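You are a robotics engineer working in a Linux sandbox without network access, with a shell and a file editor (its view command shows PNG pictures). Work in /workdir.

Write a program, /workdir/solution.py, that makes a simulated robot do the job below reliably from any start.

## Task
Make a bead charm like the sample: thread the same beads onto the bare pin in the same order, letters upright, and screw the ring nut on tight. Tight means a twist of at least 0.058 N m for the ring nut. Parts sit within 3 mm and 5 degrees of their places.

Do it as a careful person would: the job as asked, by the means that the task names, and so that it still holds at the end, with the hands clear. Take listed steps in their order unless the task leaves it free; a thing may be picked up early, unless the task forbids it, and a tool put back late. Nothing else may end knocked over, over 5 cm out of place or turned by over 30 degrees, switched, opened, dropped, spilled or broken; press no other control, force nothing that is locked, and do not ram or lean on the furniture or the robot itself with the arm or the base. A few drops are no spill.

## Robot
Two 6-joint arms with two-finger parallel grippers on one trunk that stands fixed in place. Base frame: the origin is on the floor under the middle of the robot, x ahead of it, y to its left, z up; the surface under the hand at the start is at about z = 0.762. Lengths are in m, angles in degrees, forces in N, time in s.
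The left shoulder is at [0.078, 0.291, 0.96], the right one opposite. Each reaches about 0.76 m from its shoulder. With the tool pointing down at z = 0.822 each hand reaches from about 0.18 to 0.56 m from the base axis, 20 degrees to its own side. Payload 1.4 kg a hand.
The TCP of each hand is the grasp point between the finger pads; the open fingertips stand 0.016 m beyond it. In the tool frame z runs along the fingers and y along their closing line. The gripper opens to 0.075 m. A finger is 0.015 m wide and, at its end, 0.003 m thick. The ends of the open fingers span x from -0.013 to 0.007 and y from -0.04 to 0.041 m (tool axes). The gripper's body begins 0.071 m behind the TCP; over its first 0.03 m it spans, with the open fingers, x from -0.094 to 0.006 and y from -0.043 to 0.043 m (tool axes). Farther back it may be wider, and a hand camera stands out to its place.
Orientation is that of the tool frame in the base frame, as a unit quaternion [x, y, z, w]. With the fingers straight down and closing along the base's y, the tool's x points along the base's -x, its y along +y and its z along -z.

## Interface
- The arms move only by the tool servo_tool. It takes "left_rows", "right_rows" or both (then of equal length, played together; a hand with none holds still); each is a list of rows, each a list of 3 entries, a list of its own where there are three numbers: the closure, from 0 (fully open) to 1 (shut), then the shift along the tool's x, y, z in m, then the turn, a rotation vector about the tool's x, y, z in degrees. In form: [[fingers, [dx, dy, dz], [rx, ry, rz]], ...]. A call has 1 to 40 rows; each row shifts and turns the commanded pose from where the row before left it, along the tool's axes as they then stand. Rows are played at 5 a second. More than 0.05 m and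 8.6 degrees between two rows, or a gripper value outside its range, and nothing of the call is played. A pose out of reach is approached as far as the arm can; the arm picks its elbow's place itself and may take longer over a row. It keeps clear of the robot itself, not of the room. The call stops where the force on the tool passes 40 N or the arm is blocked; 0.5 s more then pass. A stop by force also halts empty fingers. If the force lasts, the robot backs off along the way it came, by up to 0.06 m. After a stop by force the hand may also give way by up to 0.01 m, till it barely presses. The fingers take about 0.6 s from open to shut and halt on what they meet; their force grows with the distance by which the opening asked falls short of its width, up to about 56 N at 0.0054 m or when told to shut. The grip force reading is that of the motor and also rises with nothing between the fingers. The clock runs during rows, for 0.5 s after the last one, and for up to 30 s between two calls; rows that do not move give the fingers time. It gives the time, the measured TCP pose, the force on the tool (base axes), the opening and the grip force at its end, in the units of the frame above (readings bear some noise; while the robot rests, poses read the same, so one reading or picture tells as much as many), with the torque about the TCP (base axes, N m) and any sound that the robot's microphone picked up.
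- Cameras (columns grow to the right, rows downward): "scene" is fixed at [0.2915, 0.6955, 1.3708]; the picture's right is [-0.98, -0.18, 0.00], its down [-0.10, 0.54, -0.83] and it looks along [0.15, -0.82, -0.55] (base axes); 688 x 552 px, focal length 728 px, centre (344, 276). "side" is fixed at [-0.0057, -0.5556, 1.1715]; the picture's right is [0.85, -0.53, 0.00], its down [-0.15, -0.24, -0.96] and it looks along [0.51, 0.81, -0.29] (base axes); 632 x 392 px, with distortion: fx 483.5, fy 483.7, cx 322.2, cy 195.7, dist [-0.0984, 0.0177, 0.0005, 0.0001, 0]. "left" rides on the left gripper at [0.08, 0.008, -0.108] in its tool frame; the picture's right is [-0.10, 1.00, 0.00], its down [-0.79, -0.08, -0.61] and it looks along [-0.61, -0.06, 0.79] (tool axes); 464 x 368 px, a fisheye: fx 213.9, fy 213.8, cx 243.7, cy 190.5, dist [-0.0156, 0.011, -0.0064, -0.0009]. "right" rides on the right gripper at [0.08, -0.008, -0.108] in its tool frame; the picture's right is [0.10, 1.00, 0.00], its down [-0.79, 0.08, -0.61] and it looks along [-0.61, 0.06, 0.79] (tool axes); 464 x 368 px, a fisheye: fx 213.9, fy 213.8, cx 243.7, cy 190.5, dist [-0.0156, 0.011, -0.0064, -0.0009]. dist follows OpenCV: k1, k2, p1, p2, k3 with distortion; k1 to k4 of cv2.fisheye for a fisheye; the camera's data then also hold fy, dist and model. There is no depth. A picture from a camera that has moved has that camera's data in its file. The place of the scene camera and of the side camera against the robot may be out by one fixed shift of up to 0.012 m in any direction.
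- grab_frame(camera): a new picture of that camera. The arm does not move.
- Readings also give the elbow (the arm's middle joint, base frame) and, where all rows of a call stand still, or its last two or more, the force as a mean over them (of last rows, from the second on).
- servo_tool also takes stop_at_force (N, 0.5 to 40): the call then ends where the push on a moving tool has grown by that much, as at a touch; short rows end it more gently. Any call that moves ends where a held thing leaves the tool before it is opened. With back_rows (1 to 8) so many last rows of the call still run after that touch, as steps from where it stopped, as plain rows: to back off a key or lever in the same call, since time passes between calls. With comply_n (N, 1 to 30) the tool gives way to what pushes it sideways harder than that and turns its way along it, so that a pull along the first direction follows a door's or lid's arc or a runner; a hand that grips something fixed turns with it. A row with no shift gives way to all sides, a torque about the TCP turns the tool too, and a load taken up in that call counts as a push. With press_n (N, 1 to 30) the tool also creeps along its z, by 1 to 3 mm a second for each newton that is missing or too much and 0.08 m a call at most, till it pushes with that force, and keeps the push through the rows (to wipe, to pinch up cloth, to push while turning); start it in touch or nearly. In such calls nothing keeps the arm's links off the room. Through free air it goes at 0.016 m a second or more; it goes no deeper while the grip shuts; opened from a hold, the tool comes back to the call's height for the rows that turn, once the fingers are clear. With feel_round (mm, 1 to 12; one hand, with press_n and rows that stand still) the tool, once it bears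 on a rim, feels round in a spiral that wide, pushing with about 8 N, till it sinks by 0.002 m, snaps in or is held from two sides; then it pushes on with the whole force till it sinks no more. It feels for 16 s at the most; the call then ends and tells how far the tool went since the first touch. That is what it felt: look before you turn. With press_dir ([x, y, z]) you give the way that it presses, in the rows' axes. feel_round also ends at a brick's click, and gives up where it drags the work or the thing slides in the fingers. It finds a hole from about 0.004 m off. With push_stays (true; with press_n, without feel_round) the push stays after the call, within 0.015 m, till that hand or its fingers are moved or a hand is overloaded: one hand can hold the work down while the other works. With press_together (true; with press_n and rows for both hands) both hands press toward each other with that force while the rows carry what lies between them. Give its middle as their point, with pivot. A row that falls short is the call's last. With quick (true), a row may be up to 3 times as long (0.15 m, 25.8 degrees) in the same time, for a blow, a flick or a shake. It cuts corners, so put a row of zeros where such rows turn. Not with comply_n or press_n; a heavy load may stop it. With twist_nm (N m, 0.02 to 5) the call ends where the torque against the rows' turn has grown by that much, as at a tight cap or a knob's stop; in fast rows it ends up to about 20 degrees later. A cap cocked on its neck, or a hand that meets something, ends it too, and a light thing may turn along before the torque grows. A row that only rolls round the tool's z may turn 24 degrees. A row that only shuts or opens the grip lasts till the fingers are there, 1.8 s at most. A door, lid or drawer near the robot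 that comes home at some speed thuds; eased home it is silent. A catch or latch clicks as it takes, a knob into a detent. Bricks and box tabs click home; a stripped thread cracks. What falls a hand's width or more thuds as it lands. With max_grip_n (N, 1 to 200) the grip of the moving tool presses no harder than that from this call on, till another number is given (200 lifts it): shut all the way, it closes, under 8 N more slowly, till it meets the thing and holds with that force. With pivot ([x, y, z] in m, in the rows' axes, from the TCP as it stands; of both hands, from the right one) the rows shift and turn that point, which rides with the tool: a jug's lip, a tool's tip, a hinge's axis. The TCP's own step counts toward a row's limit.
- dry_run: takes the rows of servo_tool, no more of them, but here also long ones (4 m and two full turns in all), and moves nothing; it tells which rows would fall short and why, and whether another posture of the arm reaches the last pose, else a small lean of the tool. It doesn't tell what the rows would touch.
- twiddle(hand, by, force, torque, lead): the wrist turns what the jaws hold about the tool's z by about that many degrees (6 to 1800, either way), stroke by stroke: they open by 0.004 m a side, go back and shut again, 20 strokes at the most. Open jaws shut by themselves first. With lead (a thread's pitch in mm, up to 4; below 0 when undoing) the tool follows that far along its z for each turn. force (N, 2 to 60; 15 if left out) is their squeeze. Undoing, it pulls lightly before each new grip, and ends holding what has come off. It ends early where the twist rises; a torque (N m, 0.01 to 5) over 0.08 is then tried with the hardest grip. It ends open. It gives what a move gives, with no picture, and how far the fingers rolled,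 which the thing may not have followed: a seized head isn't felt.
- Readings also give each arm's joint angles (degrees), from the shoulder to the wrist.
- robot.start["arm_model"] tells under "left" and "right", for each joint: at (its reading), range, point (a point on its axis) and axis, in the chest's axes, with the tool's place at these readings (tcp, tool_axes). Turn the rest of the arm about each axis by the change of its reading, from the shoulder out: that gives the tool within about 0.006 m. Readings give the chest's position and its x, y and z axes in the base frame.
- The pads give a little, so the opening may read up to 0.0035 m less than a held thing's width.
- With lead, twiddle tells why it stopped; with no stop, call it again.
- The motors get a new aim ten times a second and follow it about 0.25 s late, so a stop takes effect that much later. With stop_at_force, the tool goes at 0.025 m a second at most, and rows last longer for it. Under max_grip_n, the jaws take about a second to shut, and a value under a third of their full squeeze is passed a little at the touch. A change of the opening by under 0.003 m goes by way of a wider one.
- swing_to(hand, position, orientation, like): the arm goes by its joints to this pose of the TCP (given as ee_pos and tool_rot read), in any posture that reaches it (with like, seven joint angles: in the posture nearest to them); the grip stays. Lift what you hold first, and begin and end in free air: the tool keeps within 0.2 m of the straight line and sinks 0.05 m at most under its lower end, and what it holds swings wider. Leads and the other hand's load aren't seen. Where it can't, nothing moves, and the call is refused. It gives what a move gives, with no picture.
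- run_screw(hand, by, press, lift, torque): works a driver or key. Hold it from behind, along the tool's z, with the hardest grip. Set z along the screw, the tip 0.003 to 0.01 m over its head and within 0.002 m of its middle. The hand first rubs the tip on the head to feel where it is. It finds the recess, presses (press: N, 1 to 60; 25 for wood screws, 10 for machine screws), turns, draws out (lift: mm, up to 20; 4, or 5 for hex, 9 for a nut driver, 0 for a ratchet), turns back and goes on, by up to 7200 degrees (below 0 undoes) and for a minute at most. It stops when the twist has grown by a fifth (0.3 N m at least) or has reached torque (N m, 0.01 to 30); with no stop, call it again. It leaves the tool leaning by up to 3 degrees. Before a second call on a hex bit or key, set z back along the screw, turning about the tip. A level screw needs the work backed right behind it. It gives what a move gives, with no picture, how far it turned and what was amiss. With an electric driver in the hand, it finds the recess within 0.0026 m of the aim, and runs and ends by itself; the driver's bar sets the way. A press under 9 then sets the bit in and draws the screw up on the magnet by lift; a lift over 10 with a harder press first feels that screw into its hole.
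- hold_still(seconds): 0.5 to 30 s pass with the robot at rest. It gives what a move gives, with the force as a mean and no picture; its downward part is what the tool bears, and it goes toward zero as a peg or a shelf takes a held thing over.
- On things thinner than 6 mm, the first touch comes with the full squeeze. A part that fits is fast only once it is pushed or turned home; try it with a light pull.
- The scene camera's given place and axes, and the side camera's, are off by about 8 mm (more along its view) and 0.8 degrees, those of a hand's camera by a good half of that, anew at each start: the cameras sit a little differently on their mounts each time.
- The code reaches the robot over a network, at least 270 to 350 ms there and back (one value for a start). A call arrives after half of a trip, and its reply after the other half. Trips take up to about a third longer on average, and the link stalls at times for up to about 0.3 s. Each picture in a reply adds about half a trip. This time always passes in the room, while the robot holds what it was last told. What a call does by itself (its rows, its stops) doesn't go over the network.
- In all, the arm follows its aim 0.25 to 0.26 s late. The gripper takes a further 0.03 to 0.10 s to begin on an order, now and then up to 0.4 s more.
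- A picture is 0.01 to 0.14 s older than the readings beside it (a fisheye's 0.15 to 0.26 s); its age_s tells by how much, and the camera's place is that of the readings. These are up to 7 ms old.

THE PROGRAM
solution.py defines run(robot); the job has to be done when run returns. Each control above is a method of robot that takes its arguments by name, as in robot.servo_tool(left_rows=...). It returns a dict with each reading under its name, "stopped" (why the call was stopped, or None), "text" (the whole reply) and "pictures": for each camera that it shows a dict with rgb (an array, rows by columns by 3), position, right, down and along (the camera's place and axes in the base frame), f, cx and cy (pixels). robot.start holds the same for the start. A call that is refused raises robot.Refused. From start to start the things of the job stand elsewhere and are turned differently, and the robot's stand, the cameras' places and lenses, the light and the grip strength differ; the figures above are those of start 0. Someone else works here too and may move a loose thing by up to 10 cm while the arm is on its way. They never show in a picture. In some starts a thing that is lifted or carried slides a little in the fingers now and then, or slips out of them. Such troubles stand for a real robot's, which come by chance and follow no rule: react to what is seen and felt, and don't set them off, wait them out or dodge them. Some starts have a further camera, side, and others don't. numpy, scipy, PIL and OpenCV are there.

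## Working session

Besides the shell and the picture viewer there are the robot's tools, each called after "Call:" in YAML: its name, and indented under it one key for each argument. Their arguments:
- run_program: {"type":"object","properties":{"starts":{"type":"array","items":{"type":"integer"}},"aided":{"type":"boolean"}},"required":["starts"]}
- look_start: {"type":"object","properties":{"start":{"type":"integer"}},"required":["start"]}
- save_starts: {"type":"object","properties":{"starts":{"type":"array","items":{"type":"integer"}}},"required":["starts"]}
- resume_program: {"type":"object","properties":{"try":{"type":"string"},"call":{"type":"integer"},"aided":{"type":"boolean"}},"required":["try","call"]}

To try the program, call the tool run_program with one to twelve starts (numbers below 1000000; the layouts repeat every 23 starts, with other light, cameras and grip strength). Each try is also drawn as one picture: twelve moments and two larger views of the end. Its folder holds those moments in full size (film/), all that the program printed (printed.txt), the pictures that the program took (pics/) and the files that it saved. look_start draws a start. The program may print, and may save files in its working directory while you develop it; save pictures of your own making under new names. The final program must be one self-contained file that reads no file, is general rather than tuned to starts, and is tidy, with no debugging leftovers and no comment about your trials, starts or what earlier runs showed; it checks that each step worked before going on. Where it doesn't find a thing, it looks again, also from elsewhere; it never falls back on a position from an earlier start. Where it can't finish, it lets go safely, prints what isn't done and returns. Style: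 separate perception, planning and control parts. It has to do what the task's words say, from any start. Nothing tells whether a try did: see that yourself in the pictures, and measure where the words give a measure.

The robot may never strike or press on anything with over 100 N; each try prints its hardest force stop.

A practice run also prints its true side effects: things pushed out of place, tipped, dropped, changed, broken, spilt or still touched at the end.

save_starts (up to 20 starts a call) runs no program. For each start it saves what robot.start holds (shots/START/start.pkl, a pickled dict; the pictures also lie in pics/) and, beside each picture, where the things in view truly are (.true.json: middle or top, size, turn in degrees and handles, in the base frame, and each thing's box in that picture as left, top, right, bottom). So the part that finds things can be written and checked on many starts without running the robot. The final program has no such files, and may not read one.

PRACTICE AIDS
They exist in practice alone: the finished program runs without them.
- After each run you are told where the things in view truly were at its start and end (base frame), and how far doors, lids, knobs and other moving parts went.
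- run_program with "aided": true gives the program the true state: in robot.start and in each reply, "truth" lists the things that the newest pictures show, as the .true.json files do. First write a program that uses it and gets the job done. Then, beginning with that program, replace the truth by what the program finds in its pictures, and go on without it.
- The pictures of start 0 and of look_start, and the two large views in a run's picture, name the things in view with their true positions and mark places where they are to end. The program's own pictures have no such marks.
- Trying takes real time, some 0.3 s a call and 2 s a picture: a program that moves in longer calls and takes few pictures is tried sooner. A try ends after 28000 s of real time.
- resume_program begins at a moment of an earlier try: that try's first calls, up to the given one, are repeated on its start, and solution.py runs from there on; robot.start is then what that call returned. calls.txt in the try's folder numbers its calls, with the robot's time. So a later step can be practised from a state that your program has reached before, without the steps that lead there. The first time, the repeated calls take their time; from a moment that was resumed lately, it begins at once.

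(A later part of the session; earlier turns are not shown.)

```bash
cd /workdir && cat src/50_control.py src/30_gauge.py
```

```text
# ======================================================================================
# Control
# ======================================================================================

def read_pose(reply, side):
    return Pose(np.array(reply[f"{side}_ee_pos"]), Rotation.from_quat(reply[f"{side}_tool_rot"]).as_matrix())


class Setback(Exception):
    """A step has failed in a way that a new attempt may mend."""


@dataclass(eq=False)
class Load:
    """A part in a hand: its pose in the tool's axes and the grasp that took it."""
    kind: Kind
    inside: Pose
    grasp: Grasp

    @property
    def foot(self):
        return self.inside.apply(self.kind.shape.foot)

    @property
    def ball(self):
        return np.r_[self.inside.p, self.kind.shape.radius]


class Hand:
    """Moves one hand to true poses, making up for the arm's errors and for the friction in its joints."""
    FRICTION = np.array([0.17, 0.8, 0.55, 0.85, 0.45, 0.3])
    SLACK = np.array([0.12, 0.7, 0.3, 0.6, 0.3, 0.2])
    ROW_SHIFT, ROW_TURN, CALL_ROWS = 0.04, 7.0, 40
    TOUCH = 5.5

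    def __init__(self, robot, side, gauge):
        self.robot, self.side, self.gauge = robot, side, gauge
        start = robot.start
        self.linkage = Linkage(np.array(start["chest position"]) + (0.06, 0.3 * SIDES[side], 0))
        camera = View(start["pictures"][side], FULL_OPENING).pose
        self.model = gauge.add_arm(self.linkage, read_pose(start, side).inverse() @ camera)
        self.reply = start
        self.joints = self.linkage.joints(read_pose(start, side))
        self.lead = np.zeros(6)
        self.play = np.zeros(6)
        self.closure = 0.0
        self.load = None

    @property
    def pose(self):
        return self.model.hand(self.joints, self.play)

    @property
    def opening(self):
        return self.reply[f"{self.side}_opening"]

    @property
    def holds(self):
        """Whether the fingers stand as far apart as their load is wide."""
        width = self.load.grasp.width
        if not self.load.grasp.is_square:
            return 2 * MM < self.opening < width + 5 * MM
        return max(width - 5 * MM, 0.5 * width) < self.opening < width + 3 * MM

    @property
    def bears_down(self):
        """Whether the hand presses on something under it."""
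        return self.reply[f"{self.side}_contact_force"][2] > self.TOUCH

    def _note(self, reply, commanded):
        """Take in a reply; `lead` is how far each joint's command stands ahead of it."""
        joints = self.linkage.joints(read_pose(reply, self.side))
        self.play = self.play * np.exp(-(joints - self.joints) ** 2 / 15 ** 2)
        self.reply, self.joints = reply, joints
        self.lead = np.clip(commanded - joints, -self.FRICTION, self.FRICTION) * (not reply["stopped"])

    def _steps(self, commands):
        """The shifts and turns from each joint command to the next, and their lengths in rows."""
        poses = self.linkage.tool(commands)
        steps = poses[:-1].inverse() @ poses[1:]
        turns = to_rotvec(steps.R)
        return steps.p, turns, np.maximum(np.linalg.norm(steps.p, axis=1) / self.ROW_SHIFT,
                                          np.linalg.norm(turns, axis=1) / self.ROW_TURN)

    def _play(self, commands, **options):
        """Send joint commands, one to a row where they fit; gives why the arm stopped early, or None."""
        commands = np.vstack([self.joints + self.lead, commands])
        splits = (self._steps(commands)[2] / 1.15).astype(int) + 1
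        commands = np.vstack([commands[0]] + [np.linspace(a, b, n + 1)[1:] for a, b, n in zip(commands, commands[1:], splits)])
        for first in range(0, len(commands) - 1, self.CALL_ROWS):
            chunk = commands[first:first + self.CALL_ROWS + 1]
            rows = [[self.closure, shift.tolist(), rotation.tolist()] for shift, rotation, _ in zip(*self._steps(chunk))]
            reply = self.robot.servo_tool(**{f"{self.side}_rows": rows}, **options)
            self._note(reply, chunk[-1])
            if reply["stopped"]:
                return reply["stopped"]
        return None

    def follow(self, path, speed=1.0, **options):
        """Run through a dense path of joint readings, easing in and out."""
        path = np.vstack([self.joints, np.clip(path, *(Linkage.LIMITS + (1.5, -1.5)).T)])
        along = np.r_[0, np.cumsum(self._steps(path)[2] / speed + 1e-9)]
        ramp = [share for share in (0.15, 0.5) if along[-1] > 4 * share]
        shares = np.r_[ramp[1:], np.ones(max(int(np.ceil(along[-1] - sum(ramp + ramp[1:]))), 1)), ramp[::-1]]
        marks = np.r_[0, np.cumsum(shares)] * along[-1] / shares.sum()
        aims = np.column_stack([np.interp(marks, along, column) for column in path.T])
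        leads, anchor = [self.lead], aims[0]
        for aim in aims[1:]:
            moved = np.abs(aim - anchor) > 0.15
            leads.append(np.where(moved, np.sign(aim - anchor) * self.FRICTION, leads[-1]))
            anchor = np.where(moved, aim, anchor)
        return self._play((aims + leads)[1:], **options)

    def travel(self, waypoints, **options):
        """Go through waypoints given as joint readings."""
        corners = np.vstack([self.joints, waypoints])
        return self.follow(np.vstack([np.linspace(a, b, 20)[1:] for a, b in zip(corners, corners[1:])]), **options)

    def move(self, target, **options):
        """Take the hand to a true pose along a straight line."""
        line = self.pose.toward(target, np.linspace(0, 1, 12)[1:])
        return self.follow(self.model.joints(line, self.play), **options)

    def step_joints(self, change, rows=1, **options):
        """Turn some joints a little and leave the others at rest in their friction."""
        slack = self.SLACK * np.sign(change)
        lead = np.where(change * (self.lead - slack) < 0, slack, self.lead)
        return self._play(self.joints + lead + np.linspace(0, change, rows + 1)[1:], **options)

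    def nudge(self, point, target, across, along, tries=7):
        """Bring a point that rides with the hand near a target, using as few of the three big joints as will do."""
        weights = 1 / np.array([across, across, along])
        for left in range(tries, -1, -1):
            hand, pivots, axes = self.model.chain(self.joints, self.play)
            error = (target - hand.apply(point)) * weights
            arrived = norm(error[:2]) < 1 and abs(error[2]) < 1
            if arrived or not left or self.bears_down:
                return arrived
            slopes = (np.cross(np.radians(axes), hand.apply(point) - pivots) * weights).T
            choices = [np.linalg.pinv(slopes * (used + (0, 0, 0))) @ error for used in product((0, 1), repeat=3) if any(used)]
            change = min(choices, key=lambda c: norm(slopes @ c - error) ** 2 + 0.3 * np.sum(np.abs(c) > 1e-6))
            self.step_joints(change.round(6))

    def ease_off(self):
        """Stop pressing on what is under the hand."""
        for _ in range(4):
            if self.bears_down:
                self.step_joints(-0.05 * np.eye(6)[1])

    def rise(self, by):
        """Raise or lower the hand by the shoulder alone, which keeps it on a smooth line."""
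        angle = np.degrees(by / norm((self.pose.p - self.linkage.base)[:2]))
        return self.step_joints(-angle * np.eye(6)[1], 3)

    def aim_fingers(self, opening):
        """Have the fingers go to an opening during the next move."""
        self.closure = float(np.clip(1 - opening / FULL_OPENING, 0, 1))

    def set_fingers(self, opening, rows=4, **options):
        self.aim_fingers(opening)
        self._play([self.joints + self.lead] * rows, **options)

    def shoot(self):
        view = View(self.robot.grab_frame(camera=self.side)["pictures"][self.side], self.opening)
        shot = Shot(self.model, view, self.joints, self.play)
        shot.refresh()
        return shot


# ======================================================================================
# Perception: the arms' true poses and the landmarks' places, from all pictures together
# ======================================================================================

class ArmModel:
    """How a hand's true pose follows from its joint readings.

    The errors are: joint offsets, joint flex under gravity, a turn and a shift of the tool, and a shift of the base.
    """
    SPREAD = np.r_[[2.5] * 6, 0.01, 0.3, 0.4, 0.8, 0.8, 0.8, [0.7] * 3, [1.5 * MM] * 3, MM, MM, 3 * MM]
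    PLAY = np.array([0.10, 0.10, 0.12, 0.20, 0.20, 0.25])

    def __init__(self, linkage, mount, slots):
        self.linkage, self.mount, self.slots = linkage, mount, slots
        self.errors = np.zeros(len(self.SPREAD))

    def _bent(self, joints):
        return self.errors[:6] + self.errors[6:12] * self.linkage.gravity_torques(joints)

    def _tool_error(self):
        return Pose(self.errors[15:18], from_rotvec(self.errors[12:15]))

    def chain(self, joints, play=0.0):
        tool, pivots, axes = self.linkage.chain(joints + self._bent(joints) + play)
        return (tool @ self._tool_error()).shifted(self.errors[18:]), pivots + self.errors[18:], axes

    def hand(self, joints, play=0.0):
        return self.chain(joints, play)[0]

    def joints(self, hand, play=0.0):
        """The readings at which the hand truly has this pose."""
        true = self.linkage.joints(hand.shifted(-self.errors[18:]) @ self._tool_error().inverse()) - play
        return true - self._bent(true - self._bent(true))


@dataclass(eq=False)
class Landmark:
    slots: np.ndarray
    place: np.ndarray
    expected: np.ndarray
    spread: np.ndarray


@dataclass(eq=False)
class Shot:
    """A picture with the readings at which it was taken and what has been recognised in it."""
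    arm: ArmModel
    view: View
    joints: np.ndarray
    play: np.ndarray
    sightings: dict = field(default_factory=dict)
    fitted: set = field(default_factory=set)
    key: object = field(default_factory=object)

    @cached_property
    def blobs(self):
        return find_blobs(self.view)

    @property
    def hand(self):
        return self.arm.hand(self.joints, self.play)

    def refresh(self):
        self.view.pose = self.hand @ self.arm.mount
        self.view.hide_hand(self.arm.mount)

    def sight(self, landmark, point, across, along=np.inf):
        """Note that the landmark shows at this point in the camera's axes, give or take so much."""
        weights = shortest_turn(UP, point).T / np.array([across, across, along])[:, None]
        self.sightings[landmark] = point, weights


class Gauge:
    """Least-squares adjustment of the arms' errors and the landmarks' places."""

    def __init__(self):
        self.size, self.arms, self.landmarks, self.equations = 0, [], [], {}

    def _slots(self, count):
        self.size += count
        return np.arange(self.size - count, self.size)

    def add_arm(self, linkage, mount):
        self.arms.append(ArmModel(linkage, mount, self._slots(len(ArmModel.SPREAD))))
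        return self.arms[-1]

    def add_landmark(self, place, spread):
        self.landmarks.append(Landmark(self._slots(3), np.array(place), np.array(place), np.array(spread)))
        return self.landmarks[-1]

    def adjust(self, shots, tolerances=(6, 3, 2)):
        """Work the given shots in anew, doubting sightings that are off by more than so many spreads."""
        for tolerance in tolerances:
            plays = [(shot, self._linearise(shot, tolerance)) for shot in shots]
            values = self._solve()
            for shot, play in plays:
                shot.play = play(values)
        for shot in shots:
            shot.refresh()

    def _solve(self):
        matrix, vector = np.zeros((self.size, self.size)), np.zeros(self.size)
        for arm in self.arms:
            matrix[arm.slots, arm.slots] = arm.SPREAD ** -2
        for mark in self.landmarks:
            weights = 1 / (mark.spread ** 2 + (mark.place - mark.expected) ** 2 / 2)
            matrix[mark.slots, mark.slots], vector[mark.slots] = weights, weights * mark.expected
        for slots, block, part in self.equations.values():
            matrix[np.ix_(slots, slots)] += block
            vector[slots] += part
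        values = np.linalg.solve(matrix, vector)
        for arm in self.arms:
            arm.errors = values[arm.slots]
        for mark in self.landmarks:
            mark.place = values[mark.slots]
        return values

    def _linearise(self, shot, tolerance):
        """Store the shot's normal equations with its joint play eliminated; gives a function for that play."""
        arm, marks = shot.arm, list(shot.sightings)
        if not marks:
            self.equations.pop(shot.key, None)
            return lambda values: shot.play
        hand, pivots, axes = arm.chain(shot.joints, shot.play)
        camera = hand @ arm.mount
        places = np.array([mark.place for mark in marks])
        points, weights = (np.array(column) for column in zip(*shot.sightings.values()))
        misfit = np.einsum("nij,nj->ni", weights, camera.inverse().apply(places) - points)
        trust = (1 + np.sum(misfit ** 2, axis=1) / tolerance ** 2) ** -0.5
        by_place = weights @ camera.R.T * trust[:, None, None]
        axes, pivots = np.vstack([axes, hand.R.T]), np.vstack([pivots, np.tile(hand.p, (3, 1))])
        by_turn = -np.einsum("nij,nkj->nik", by_place, np.cross(np.radians(axes), places[:, None] - pivots))
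        by_play = by_turn[..., :6].reshape(-1, 6)
        slopes = np.hstack([by_play, by_play * arm.linkage.gravity_torques(shot.joints), by_turn[..., 6:].reshape(-1, 3),
                            -(by_place @ hand.R).reshape(-1, 3), -by_place.reshape(-1, 3), block_diag(*by_place)])
        wanted = slopes @ np.r_[arm.errors, places.ravel()] + by_play @ shot.play - (misfit * trust[:, None]).ravel()
        firmness = np.linalg.inv(np.eye(len(wanted)) + (by_play * arm.PLAY ** 2) @ by_play.T)
        slots = np.concatenate([arm.slots] + [mark.slots for mark in marks])
        self.equations[shot.key] = slots, slopes.T @ firmness @ slopes, slopes.T @ firmness @ wanted
        return lambda values: arm.PLAY ** 2 * (by_play.T @ firmness @ (wanted - slopes @ values[slots]))
```

```bash
cd /workdir && cat src/20_view.py src/24_match.py
```

```text
# ======================================================================================
# Perception: single pictures
# ======================================================================================

def step(x):
    return np.clip(0.5 + x / 2, 0, 1).astype(np.float32)


def grown(mask, pixels):
    disc = cv2.getStructuringElement(cv2.MORPH_ELLIPSE, (2 * pixels + 1, 2 * pixels + 1))
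    return cv2.dilate(mask.astype(np.uint8), disc) > 0


def sample(image, pixels):
    flat = np.ascontiguousarray(pixels, np.float32).reshape(-1, 2)
    padded = np.resize(flat, (-(-len(flat) // 1000), 1000, 2))
    values = cv2.remap(image, padded, None, cv2.INTER_LINEAR, borderMode=cv2.BORDER_REPLICATE)
    return values.reshape(-1, *image.shape[2:])[:len(flat)].reshape(pixels.shape[:-1] + image.shape[2:])


def tones_of(rgb):
    log = np.log(np.maximum(rgb, 0) + 8)
    return np.stack([log[..., 0] - log[..., 1], log[..., 2] - log[..., 1], log.mean(-1)], -1)


class View:
    """One picture of a hand's camera, with its lens, its colours and the best estimate of its pose."""

    def __init__(self, picture, opening):
        self.rgb = np.asarray(picture["rgb"], np.float32)
        self.focal = np.array([picture["f"], picture.get("fy", picture["f"])])
        self.centre = np.array([picture["cx"], picture["cy"]]) - 0.5
        self.fisheye = picture.get("model") == "fisheye"
        self.dist = np.asarray(picture.get("dist", np.zeros(4)))
        axes = np.array([picture["right"], picture["down"], picture["along"]]).T
        self.pose = Pose(np.array(picture["position"]), from_rotvec(to_rotvec(axes)))
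        self.opening = opening
        self.clear = self.framed = self.shows(np.dstack(np.indices(self.rgb.shape[:2])[::-1]))
        tones = tones_of(cv2.GaussianBlur(self.rgb, (0, 0), 0.5))
        red, blue, bright = tones.transpose(2, 0, 1)
        wood = (red > 0.14) & (red < 0.45) & (blue < -0.15) & (blue > -0.55) & (bright > 4.0)
        self.wood_tone = np.median(tones[wood], axis=0) if wood.sum() > 1500 else np.float32([0.24, -0.30, 4.9])
        self.tones = tones - self.wood_tone

    def _bend(self, r):
        k, r2 = self.dist, r * r
        return 1 + r2 * (k[0] + r2 * (k[1] + self.fisheye * r2 * (k[2] + r2 * k[3])))

    def project(self, points, pose=None):
        pose = pose or self.pose
        v = (np.asarray(points) - pose.p) @ pose.R
        off = np.maximum(np.hypot(v[..., 0], v[..., 1]), 1e-9)
        angle = np.minimum(np.arctan2(off, v[..., 2]), 1.5)
        r = angle if self.fisheye else np.minimum(np.tan(angle), 2)
        return self.centre + self.focal * v[..., :2] * (r * self._bend(r) / off)[..., None]

    def rays(self, pixels):
        """Directions in the camera's own axes."""
        m = (np.asarray(pixels, float) - self.centre) / self.focal
        bent = r = np.maximum(np.linalg.norm(m, axis=-1, keepdims=True), 1e-9)
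        for _ in range(5):
            r = bent / self._bend(r)
        angle = r if self.fisheye else np.arctan(r)
        return np.concatenate([m / bent * np.sin(angle), np.cos(angle)], -1)

    def at_height(self, ray, z):
        direction = self.pose.R @ ray
        return self.pose.p + direction * (z - self.pose.p[2]) / min(direction[2], -1e-3)

    def scale(self, point):
        """Pixels per metre at a point."""
        return self.focal[0] / norm(point - self.pose.p)

    def shows(self, pixels, margin=2.0):
        height, width = self.rgb.shape[:2]
        inside = np.all((pixels >= margin) & (pixels <= (width - 1 - margin, height - 1 - margin)), axis=-1)
        return inside & (np.linalg.norm((pixels - self.centre) / self.focal, axis=-1) < 1.06 - margin / self.focal[0])

    def is_clear(self, pixels):
        return sample(self.clear.astype(np.float32), pixels) > 0.99

    def hide_hand(self, mount):
        """Leave out the pixels that the camera's own hand covers."""
        covered = np.zeros(self.rgb.shape[:2], np.uint8)
        pieces = [finger[:, k:k + 2].reshape(-1, 3) for finger in finger_sections(self.opening, FINGER_Z)
                  for k in range(len(FINGER_Z) - 1)]
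        pieces.append(MM * np.array(list(product((-94, 8), np.linspace(-54, 54, 7), (-66, -100, -200)))))
        for piece in pieces:
            outline = cv2.convexHull(np.round(16 * self.project(piece, mount)).astype(np.int32))
            cv2.fillConvexPoly(covered, outline, 1, shift=4)
        self.clear = self.framed & ~grown(covered, 2)

    def likeness(self, hue, window=np.s_[:]):
        """For each pixel, from 0 to 1, how much it looks like the hue and unlike its possible surroundings."""
        chroma, bright = self.tones[window][..., :2], self.tones[window][..., 2]
        if hue in ("black", "white", "board"):
            own = np.float32(COLOURS.get(hue, BOARD)[:2])
            neutral = step((0.2 - np.linalg.norm(chroma - own, axis=-1)) / 0.08)
            not_pink = step((0.1 - (chroma - own) @ np.float32([0.7, 0.7])) / 0.04)
            return neutral * {"black": step((-0.45 - bright) / 0.15), "white": step((bright - 0.14) / 0.12) * not_pink,
                              "board": step((0.33 - np.abs(bright + 0.1)) / 0.08)}[hue]
        if hue == "wood":
            return step((0.15 - np.linalg.norm(chroma, axis=-1)) / 0.05) * step((bright + 0.55) / 0.1)
        rivals = [WOOD, BOARD, PAPER] + [tone for name, tone in COLOURS.items() if HUES[name] != hue]
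        rate = np.zeros_like(bright)
        for own in (np.float32(tone[:2]) for name, tone in COLOURS.items() if HUES[name] == hue):
            gaps = own - np.float32(rivals)[:, :2]
            normals = gaps / np.sum(gaps * gaps, axis=1, keepdims=True)
            nearest = (normals @ chroma.reshape(-1, 2).T - (normals @ own)[:, None]).min(0)
            rate = np.maximum(rate, step((nearest.reshape(rate.shape) + 0.5) / 0.25))
        return rate


@dataclass(eq=False)
class Blob:
    """A patch of one hue; `alone` is the share of its surroundings that is bare table or board."""
    hue: str
    ray: np.ndarray
    spread: float
    alone: float
    explained: bool = False

    def is_bead_sized(self, distance):
        return 10 * MM < self.spread * distance < 30 * MM


def find_blobs(view):
    ground = np.maximum(view.likeness("wood"), view.likeness("board"))
    likenesses = {hue: view.likeness(hue) for hue in sorted(set(HUES.values()))}
    blobs = []
    for hue, likeness in likenesses.items():
        mask = cv2.morphologyEx(((likeness > 0.5) & view.clear).astype(np.uint8), cv2.MORPH_CLOSE, np.ones((3, 3)))
        for contour in cv2.findContours(mask, cv2.RETR_EXTERNAL, cv2.CHAIN_APPROX_SIMPLE)[0]:
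            x, y, width, height = cv2.boundingRect(contour)
            if not (3 <= min(width, height) and max(width, height) <= min(80, 3.5 * min(width, height))):
                continue
            window = np.s_[max(y - 6, 0):y + height + 6, max(x - 6, 0):x + width + 6]
            corner = np.array([window[1].start, window[0].start])
            body = cv2.fillConvexPoly(np.zeros_like(mask[window]), cv2.convexHull(contour - corner), 1) > 0
            fringe, ring = grown(body, 1), grown(body, 5) & ~grown(body, 2) & view.clear[window]
            prevailing = max(likenesses, key=lambda other: likenesses[other][window][body].sum())
            if prevailing in (hue, "black") and view.clear[window][fringe].all() and ring.any():
                weights = np.where(~grown(~body, 1), 1, likeness[window])[fringe]
                ray = unit(weights @ view.rays(np.argwhere(fringe)[:, ::-1] + corner))
                blobs.append(Blob(hue, ray, np.sqrt(weights.sum()) / view.focal[0], float(ground[window][ring].mean())))
    return blobs


def find_dark_edges(view, pixels, normals, reach):
    """Search along each outward normal for the edge of a dark thing; gives the edges and how clear they are."""
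    steps = np.arange(-reach - 2.5, reach + 2.6, 0.5)
    bright = sample(view.tones[..., 2], pixels[:, None] + steps[:, None] * normals[:, None])
    means = ndimage.uniform_filter1d(bright, 3, axis=1)
    inside, outside, middles = means[:, 1:-7], means[:, 7:-1], steps[4:-4]
    rise = np.maximum(outside - inside, 0)
    clarity = step((-0.3 - inside) / 0.15) * (1 - 0.85 * step((-0.3 - outside) / 0.15)) * rise / (rise + 0.09)
    best = np.argmax(clarity * (1 - 0.3 * (middles / reach) ** 2), axis=1)
    offsets = middles[best]
    for _ in range(2):
        fine = offsets[:, None] + np.arange(-2, 2.1, 0.5)
        grey = sample(view.rgb, pixels[:, None] + fine[..., None] * normals[:, None]).sum(-1)
        slope = np.maximum(np.diff(grey, axis=1), 0) ** 2 + 1e-9
        offsets = (slope * (fine[:, 1:] - 0.25)).sum(1) / slope.sum(1)
    return pixels + offsets[:, None] * normals, clarity[np.arange(len(best)), best]


def finger_edges(opening):
    """Points on the fingers' outlines as the hand's camera sees them, with each one's run and outward side."""
    depths = np.linspace(14, -22, 19) * MM
    here, further = finger_sections(opening, depths), finger_sections(opening, depths - MM)
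    points, runs, outward = [], [], []
    for side, finger, next_finger in zip((1, -1), here, further):
        end = np.tile(FINGER_CORNER + side * (opening / 2 + 1.5 * MM) * EY, (3, 1))
        points += [finger[1], finger[2], end]
        runs += [next_finger[1], next_finger[2], end + MM * EY]
        outward += [finger[1] + side * MM * EY, finger[2] - side * MM * EY, end + MM * UP]
    return np.vstack(points), np.vstack(runs), np.vstack(outward)


def fit_mount(views, given):
    """Where the camera truly sits on its hand, from the outline of the fingers."""
    def mount(error):
        return Pose(given.p + error[:3] * MM, from_rotvec(error[3:]) @ given.R)

    outlines, error = [finger_edges(view.opening) for view in views], np.zeros(6)
    for reach in (18, 12, 7, 4, 3, 2):
        found = []
        for view, outline in zip(views, outlines):
            pixels, run, outward = (view.project(points, mount(error)) for points in outline)
            normals = unit(run - pixels)[:, ::-1] * (1, -1)
            normals *= np.sign(np.sum((outward - pixels) * normals, axis=1, keepdims=True))
            edges, clarity = find_dark_edges(view, pixels, normals, reach)
            found.append((view, outline[0], edges, normals * (clarity * (clarity > 0.4) / (0.1 * reach + 0.1))[:, None]))

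        def misfit(trial):
            rows = [np.sum((view.project(points, mount(trial)) - edges) * normals, axis=1)
                    for view, points, edges, normals in found]
            return np.concatenate(rows + [trial / (5, 5, 5, 0.3, 0.3, 0.3)])

        error = least_squares(misfit, error, loss="soft_l1").x
    return mount(error)


# ======================================================================================
# Perception: a part's pose, by drawing the part and matching the drawing to a picture
# ======================================================================================

@dataclass(eq=False)
class Match:
    """A fitted pose; `cost` ranks fits in one patch, `gain` is the share of the part's contrast that is explained."""
    kind: Kind
    pose: Pose
    cost: float = np.inf
    gain: float = 0.0
    off_colour: float = 0.0

    @property
    def belief(self):
        return self.gain / (1 + (self.off_colour / 0.3) ** 4)


def by_cost(match):
    return match.cost


def by_odds(match):
    """Like `by_cost`, but slow to believe that a part stands on its head."""
    return match.cost * (1.15 if match.pose.axis[2] < -0.5 and not match.kind.shape.is_round else 1)


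def descend(errors, change, steps, rounds):
    """Lessen a sum of squared errors by Gauss-Newton along some steps; gives the change and that sum."""
    now = errors(change)
    for _ in range(rounds):
        slopes = np.stack([errors(change + one) - now for one in steps], axis=1)
        move = -np.linalg.solve(slopes.T @ slopes, slopes.T @ now) @ steps
        trials = [(errors(change + share * move), change + share * move) for share in (0.5, 1.3, 3)]
        better, moved = min(trials, key=lambda trial: trial[0] @ trial[0])
        settled = better @ better > now @ now - 0.1
        if better @ better < now @ now:
            now, change = better, moved
        if settled:
            break
    return change, now @ now


def picture_axes(view, point):
    """The directions in which a point would move straight right and straight down in the picture."""
    return (shortest_turn(view.pose.axis, point - view.pose.p) @ view.pose.R).T[:2]


def scan_shifts(view, point, reach):
    """Shifts of a point, two pixels apart, within a reach or within a pair of them along the picture's right and down."""
    stride = 2 / view.scale(point)
    marks = np.arange(-(np.max(reach) // stride), np.max(reach) // stride + 1) * stride
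    return np.array([shift for shift in product(marks, repeat=2) if norm(np.divide(shift, reach)) <= 1]) @ picture_axes(view, point)


class Patch:
    """The window of a picture in which a part of some hue is sought, with the ground behind the part filled in."""
    GAMMA, BLUR, INK = 2.2, 1.0, 0.08
    OUTLIER, NOISE = 0.12, 0.3

    def __init__(self, view, centre, radius, hue, core=13.5 * MM, usable=True):
        """The part is taken to lie within the radius, and any pixel within `core` to be part of it."""
        self.view, self.blur, self.unveiled, self.veil = view, self.BLUR, 1.0, 0.0
        middle, size = view.project(centre), radius * view.scale(centre)
        limits = np.array(view.clear.shape[::-1]) - 1
        low, high = (np.clip(middle + side * (size + 6), 0, limits).astype(int) for side in (-1, 1))
        self.window = np.s_[low[1]:high[1] + 1, low[0]:high[0] + 1]
        self.grid = np.dstack(np.mgrid[self.window][::-1]).astype(np.float32)
        self.offsets = np.float32((self.grid - middle) / size)
        self.usable = (view.framed & usable)[self.window]
        self.near = self.usable & (np.linalg.norm(self.offsets, axis=-1) < 1 + 2 / size)
        light = view.rgb[self.window] ** self.GAMMA
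        self.exposure = light.mean() + 1
        self.light = light / self.exposure
        likeness = view.likeness(hue, self.window) * self.near * view.clear[self.window]
        self.colour = unit(np.tensordot(likeness ** 2 * np.exp(-3 * np.sum(self.offsets ** 2, axis=-1)), self.light) + 1e-6)
        like = likeness > 0.5
        if hue in ("black", "white"):
            like &= ~ndimage.binary_propagation(like & grown(~self.near, 1), mask=like)
        own = grown(like, 2) | (np.linalg.norm(self.offsets, axis=-1) * radius < core)
        self._cut_out(ndimage.binary_fill_holes(own), self.near)

    def _cut_out(self, hidden, matched):
        nearest = ndimage.distance_transform_edt(hidden | ~self.usable, return_distances=False, return_indices=True)
        filled = cv2.GaussianBlur(self.light[tuple(nearest)], (0, 0), 0.8)
        self.ground = np.where(hidden[..., None], filled, self.light)[matched]
        self.pixels, self.colours = self.grid[matched], self.light[matched]
< truncated lines 291-331 >
....view.project(pose.apply(polygons)), self.pixels)
                covers.append((self._cover(beyond) - self._cover(beyond + widths)).sum(0))
        return covers

    def _paint(self, kind, pose):
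        """The part's cover of each pixel, and the picture as the drawing best gives it."""
        outside = self._outside(kind.shape, pose, self.pixels)
        cover, pieces = self._cover(outside.min(0)), self._cover(outside)
        pieces *= cover / (pieces.sum(0) + 1e-6)
        shading = self.shading[:, :3 if kind.shape is CUBE else 6]
        lit = np.column_stack([piece[:, None] * shading for piece in pieces] + self._marks(kind.shape.faces, pose))
        ink = np.minimum(sum(self._marks(kind.dark_marks, pose), np.zeros_like(cover)), 1)
        layers = np.column_stack([lit * (1 - (1 - self.INK) * ink)[:, None], cover]).astype(float) * self.unveiled
        tints = np.vstack([np.tile(self.colour, (lit.shape[1], 1)), unit(np.ones(3))])
        behind = (1 - cover)[:, None] * self.ground * self.unveiled + self.veil
        weighted = (layers * self.weights ** 2).T
        firmness = np.diag(np.r_[np.full(lit.shape[1], 0.02), 0.3 * cover.sum() + 1])
        amounts = np.linalg.solve(weighted @ layers * (tints @ tints.T) + firmness,
                                  np.sum(weighted @ (self.colours - behind) * tints, axis=1))
        return cover, behind + np.maximum(layers @ (amounts[:, None] * tints), 0)

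    def _robust(self, errors):
        errors = errors * self.weights
        return errors * (1 + np.sum(errors ** 2, axis=1, keepdims=True) / self.OUTLIER ** 2) ** -0.25 / self.NOISE

    def misfit(self, kind, pose):
        return self._robust(self.colours - self._paint(kind, pose)[1]).ravel()

    def cost(self, kind, pose):
        return np.sum(self.misfit(kind, pose) ** 2)

    def scan(self, kind, pose, reach):
        return min(map(pose.shifted, scan_shifts(self.view, pose.p, reach)), key=partial(self.cost, kind))

    def refine(self, kind, guess, shift, tilt, start=None, rounds=6):
        """Fit the pose, taking the guess as good to `shift` along and to `tilt` about its own axes."""
        spread = np.r_[shift * np.ones(3), tilt * np.array([1, 1, not kind.shape.is_round]), 0.1]
        steps = np.diag([0.1 * MM] * 3 + [0.5] * 3 + [0.03])[spread > 0]

        def pose_at(change):
            self.blur = np.clip(self.BLUR + change[6], 0.6, 1.5)
            return guess @ Pose(change[:3], from_rotvec(change[3:6]))

        def errors(change):
            return np.r_[self.misfit(kind, pose_at(change)), change / np.maximum(spread, 1e-9)]

        start = start or guess
        change = np.r_[guess.inverse().apply(start.p), to_rotvec(guess.R.T @ start.R), 0] * (spread > 0)
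        change, cost = descend(errors, change, steps, rounds)
        cover = self._paint(kind, pose_at(change))[0] ** 8
        bare = np.sum(self._robust(self.colours - self.ground) ** 2)
        tone = tones_of((self.exposure * cover @ self.colours / (cover.sum() + 1e-6)) ** (1 / self.GAMMA))
        off_colour = norm((tone - self.view.wood_tone - COLOURS[kind.colour])[:2])
        return Match(kind, pose_at(change), cost, 1 - cost / (bare + 1e-6), off_colour)


class GripPatch(Patch):
    """The window in which a resting camera sees the other hand's fingers and their load before a known backdrop."""
    RADIUS = 27 * MM

    def __init__(self, view, backdrop, centre, kind, opening):
        super().__init__(view, centre, self.RADIUS, HUES[kind.colour])
        self.kind = kind
        self.fingers = (finger_sections(opening, FINGER_Z[:6]) + np.array([0.7, 0.7, -0.5])[:, None, None] * MM * EX).reshape(2, -1, 3)
        gain = np.median(view.rgb[view.clear] / (backdrop.rgb[view.clear] + 0.1), axis=0)
        self.backdrop = (gain * backdrop.rgb[self.window][self.near]) ** self.GAMMA / self.exposure

    def _draw_fingers(self, hand):
        """Put the far finger before the backdrop and the near one before everything."""
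        fingers = sorted(map(hand.apply, self.fingers), key=lambda points: norm(points[0] - self.view.pose.p))
        near, far = (self._cover(self._outside_hull(points, self.pixels))[:, None] for points in fingers)
        dark = np.median(self.colours[near[:, 0] >= 0.9 * near.max()], axis=0)
        self.ground, self.unveiled, self.veil = self.backdrop + far * (dark - self.backdrop), 1 - near, near * dark

    def fit(self, hand, inside, ray, reach):
        """The load's pose in the picture and in the hand, where it may have swivelled or sit elsewhere along a ray."""
        axes, handle = picture_axes(self.view, hand.p), inside.apply(self.kind.shape.handle)
        spread = np.array([reach, reach, 2.5 * MM, 0.7 * MM, 0.1, 15])
        steps = np.diag([0.1 * MM] * 4 + [0.03, 0.5])

        def held(change):
            return inside.turned(turn(EY, change[5]), handle).shifted(change[2] * ray)

        def drawn(change):
            self.blur, shifted = np.clip(self.BLUR + change[4], 0.6, 1.5), hand.shifted(change[:2] @ axes)
            self._draw_fingers(shifted)
            return shifted @ held(change).shifted(change[3] * np.cross(EY, ray))

        def errors(change):
            return np.r_[self.misfit(self.kind, drawn(change)), change / spread]

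        def best_of(changes):
            return min(changes, key=lambda change: norm(errors(change)))

        change = best_of(np.r_[axes @ shift, np.zeros(4)] for shift in scan_shifts(self.view, hand.p, reach))
        change, cost = descend(errors, best_of(change + slide * steps[2] for slide in range(-60, 61, 20)), steps[:5], 8)
        swivelled, swivelled_cost = descend(errors, change, steps, 6)
        if abs(swivelled[5]) > 6 and swivelled_cost < 0.7 * cost and self.kind.shape is not ROUND:
            change = swivelled
        return drawn(change), held(change)


def resting_turns(shape):
    """The ways in which a shape may lie, from pairs of a tilt and the period of its heading."""
    ways = {CUBE: ((0, 90), (20, 360), (180, 90), (90, 360)), NUT: ((0, 180), (90, 360)), BARREL: ((0, 1), (90, 180)),
            DISC: ((0, 1), (25, 360), (90, 180)), ROUND: ((0, 1), (45, 360), (90, 180))}[shape]
    stride = 30 if shape in (DISC, ROUND) else 15
    return [turn(UP, azimuth) @ turn(EX, tilt) for tilt, period in ways for azimuth in range(0, period, stride)]


def lookalike_turns(shape):
    """Turns in a shape's own axes that leave its outline much the same."""
    if shape is NUT:
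        return list(turn(UP, np.arange(0, 180, 30)))
    return [*turn(EX, (0, 90, 180, 270)), *turn(EY, (90, 270))] if shape in (CUBE, ROUND) else [np.eye(3)]


def stood_up(R):
    """The upright turn that keeps the heading of the most level of a part's axes."""
    return turn(UP, heading(R[:, 0] if abs(R[2, 0]) < 0.7 else R[:, 1]))


def come_to_rest(shape, R):
    """The nearest turn in which a shape rests on level ground."""
    up = R[2]
    if shape is CUBE:
        resting = np.sign(up) * (np.abs(up) == np.abs(up).max())
    elif abs(up[2]) > (0.85 if shape is ROUND else 0.6):
        resting = np.sign(up[2]) * UP
    else:
        resting = up if shape in (ROUND, DISC) else unit(up * (1, 1, 0))
    return shortest_turn(R @ resting, UP) @ R


def centred_on_hue(view, hue, point):
    """The point, moved across the line of sight to the middle of the nearest patch of the hue."""
    pixel, size = view.project(point), 11 * MM * view.scale(point)
    window = tuple(slice(max(int(middle - 3 * size), 0), max(int(middle + 3 * size), 0)) for middle in pixel[::-1])
    pixels = np.dstack(np.indices(view.clear.shape)[::-1])[window].reshape(-1, 2)
    likeness = (view.likeness(hue, window) * view.clear[window]).ravel()
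    for _ in range(6):
        weights = likeness * np.exp(-np.sum((pixels - pixel) ** 2, axis=1) ** 2 / (1.3 * size) ** 4)
        pixel = (weights @ pixels + pixel) / (weights.sum() + 1)
    only_lit_top_shows = hue == "white"
    return view.pose.apply(view.rays(pixel) * norm(point - view.pose.p)) - 3 * MM * UP * only_lit_top_shows


def recognise(view, kinds, near, tries=5):
    """For each of some kinds of one hue its best match, however it lies, to the thing near a point; best first."""
    hue = HUES[kinds[0].colour]
    centre = centred_on_hue(view, hue, near)
    patch = Patch(view, centre, max(kind.shape.radius for kind in kinds) + 4 * MM, hue)
    drafts = []
    for kind in kinds:
        middle = centre if kind.shape is NUT else patch.scan(kind, Pose(centre), 4.5 * MM).p
        poses = sorted((Pose(middle - R @ kind.shape.centroid, R) for R in resting_turns(kind.shape)), key=partial(patch.cost, kind))
        draft = min((patch.refine(kind, patch.scan(kind, pose, 2.5 * MM), 4 * MM, 15, rounds=3) for pose in poses[:tries]), key=by_cost)
        turned = [Pose(draft.pose.p, draft.pose.R @ R) for R in lookalike_turns(kind.shape)]
        drafts.append([patch.refine(kind, pose, 4 * MM, 15, rounds=2) for pose in turned])
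    patch.tighten(min(sum(drafts, []), key=by_cost))
    finals = [[patch.refine(draft.kind, draft.pose, 4 * MM, 15) for draft in sorted(own, key=by_odds)[:3]] for own in drafts]
    return sorted((min(own, key=by_odds) for own in finals), key=lambda match: -match.belief)


def track(view, kind, guess, reach, tilt, turns=(np.eye(3),)):
    """The best match near a guess, which may be off by any of some turns in its own axes."""
    patch = Patch(view, guess.p, kind.shape.radius + reach + MM, HUES[kind.colour])
    found = patch.scan(kind, guess, reach)
    drafts = sorted((patch.refine(kind, Pose(found.p, found.R @ R), 3 * MM, tilt, rounds=3) for R in turns), key=by_cost)
    patch.tighten(drafts[0])
    return min((patch.refine(kind, draft.pose, 2 * MM, tilt) for draft in drafts[:3]), key=by_cost)


def on_sight_line(view, point, expected, spread):
    """Of the places that look the same as a point, the likeliest for something expected elsewhere."""
    ray, wanted = (point - view.pose.p) / spread, (expected - view.pose.p) / spread
    return view.pose.p + ray * spread * (ray @ wanted) / (ray @ ray)


def see_held(shot, kind, inside, doubt_turn=False):
    """The pose in the tool's axes of a held part that was last at `inside`; between the pads it can only slide and swivel."""
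    shape, view, reach = kind.shape, shot.view, 8 * MM
    last = shot.hand @ inside.shifted(-inside.apply(shape.handle)[1] * EY)
    patch = Patch(view, last.p, shape.radius + reach, HUES[kind.colour], 17 * MM, view.clear)

    def fit(pose, swivel, rounds=6):
        is_closing = np.abs(shot.hand.R[:, 1] @ pose.R) > 0.7
        centred = pose.shifted(shot.hand.R[:, 1] * (shot.hand.R[:, 1] @ (last.p - pose.p)))
        return patch.refine(kind, centred, np.where(is_closing, 0.4, 2) * MM, swivel * (is_closing | shape.is_round), pose, rounds)

    draft = fit(patch.scan(kind, last, (MM, reach)), 15)
    patch.tighten(draft)
    kept, swivelled = fit(Pose(draft.pose.p, last.R), 0), fit(draft.pose, 15)
    has_swivelled = angle_between(last.axis, swivelled.pose.axis) > 8 and swivelled.cost < 0.55 * kept.cost
    match = swivelled if has_swivelled else kept
    if doubt_turn and kind.letter:
        other = min((fit(Pose(match.pose.p, match.pose.R @ R), 0) for R in lookalike_turns(shape)), key=by_cost)
        match = other if other.cost < 0.8 * match.cost - 3 else match
    if match.belief < 0.4:
        return inside
    handle = on_sight_line(shot.view, match.pose.apply(shape.handle), last.apply(shape.handle), np.array([1, 1, 2.5]))
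    return shot.hand.inverse() @ Pose(handle - match.pose.R @ shape.handle, match.pose.R)


@dataclass(eq=False)
class Watch:
    """A resting camera's picture of the bare pin, where it shows the tip, and where the tip is for the working hand."""
    backdrop: View
    tip: np.ndarray
    knows_height: bool
    aim: np.ndarray

    def measure(self, view, shot, seen_tip, kind, inside):
        """Renew the aim from this camera's view and from the working hand's shot; gives the load's pose in that hand."""
        view.pose, hand = self.backdrop.pose, shot.hand.shifted(self.tip - self.aim)
        patch = GripPatch(view, self.backdrop, hand.apply(inside.p), kind, shot.view.opening)
        load, inside = patch.fit(hand, inside, unit((inside.p - shot.arm.mount.p) * (1, 0, 1)), 11 * MM)
        middle = shot.hand.apply(inside.p)
        (right, down), (own_right, own_down) = picture_axes(view, self.tip), picture_axes(shot.view, self.aim)
        watched, seen = load.p - self.tip, middle - seen_tip
        right, own_right = (unit(np.cross(UP, np.cross(*axes))) for axes in ((right, down), (own_right, own_down)))
        third, height = (down, down @ watched) if self.knows_height else (own_down, own_down @ seen)
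        gap = np.linalg.solve([right, own_right, third], [right @ watched, own_right @ seen, height])
        if not self.knows_height:
            self.tip, self.knows_height = load.p - gap, True
        self.aim = middle - gap
        return inside


def find_pin_tip(view, expected, reach, headroom=5 * MM):
    """Where the pin ends, near an expected point, and how clearly (0 to 1) its two edges show.

    The picture is resampled in the upright plane through the point, so that the pin is an upright band.
    """
    cell, length = 0.25 * MM, 26 * MM
    if norm(expected - view.pose.p) > 0.35 or unit(view.pose.p - expected)[2] > 0.85:
        return expected, 0.0
    sideways = unit(np.cross(UP, expected - view.pose.p))
    xs, zs = np.arange(-reach - 5 * MM, reach + 5 * MM, cell), np.arange(-reach - length, reach + headroom, cell)
    points = expected + xs[:, None] * sideways + zs[:, None, None] * UP
    pixels = view.project(points)
    strip = np.log(sample(view.rgb, pixels) + 20)
    pixel = 1 / view.scale(expected) / cell
    across, upward = (np.linalg.norm(ndimage.gaussian_filter(strip, (0.7 * pixel, 0.4 * pixel, 0), order=order), axis=-1) * pixel
                      for order in ((0, 1, 0), (1, 0, 0)))
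    across, upward = (view.is_clear(pixels) * slope / (slope + 0.08) for slope in (across, upward))
    half = round(PIN_RADIUS / cell)

    def aside(image, cells):
        return np.roll(image, cells, axis=1), np.roll(image, -cells, axis=1)

    band = np.minimum(*aside(across, half)) - 0.5 * np.minimum(*aside(across, half + round(2.5 * pixel)))
    end = ndimage.uniform_filter1d(upward, half, axis=1) - np.minimum(*aside(upward, 2 * half))
    sums = np.cumsum(band, axis=0)

    def mean_below(distance):
        return (sums - np.roll(sums, round(distance / cell), axis=0)) * cell / distance

    score = mean_below(length) + 0.6 * mean_below(4 * MM) - 0.6 * mean_below(-headroom) + 0.3 * end
    off = np.hypot(xs, zs[:, None]) / reach
    best = np.unravel_index(np.argmax(np.where(off < 1, score - 0.1 * off ** 2, -1)), score.shape)
    far_rim = THREAD_RADIUS * np.tan(np.arcsin(unit(view.pose.p - expected)[2]))
    return points[best] - far_rim * UP, score[best]
```

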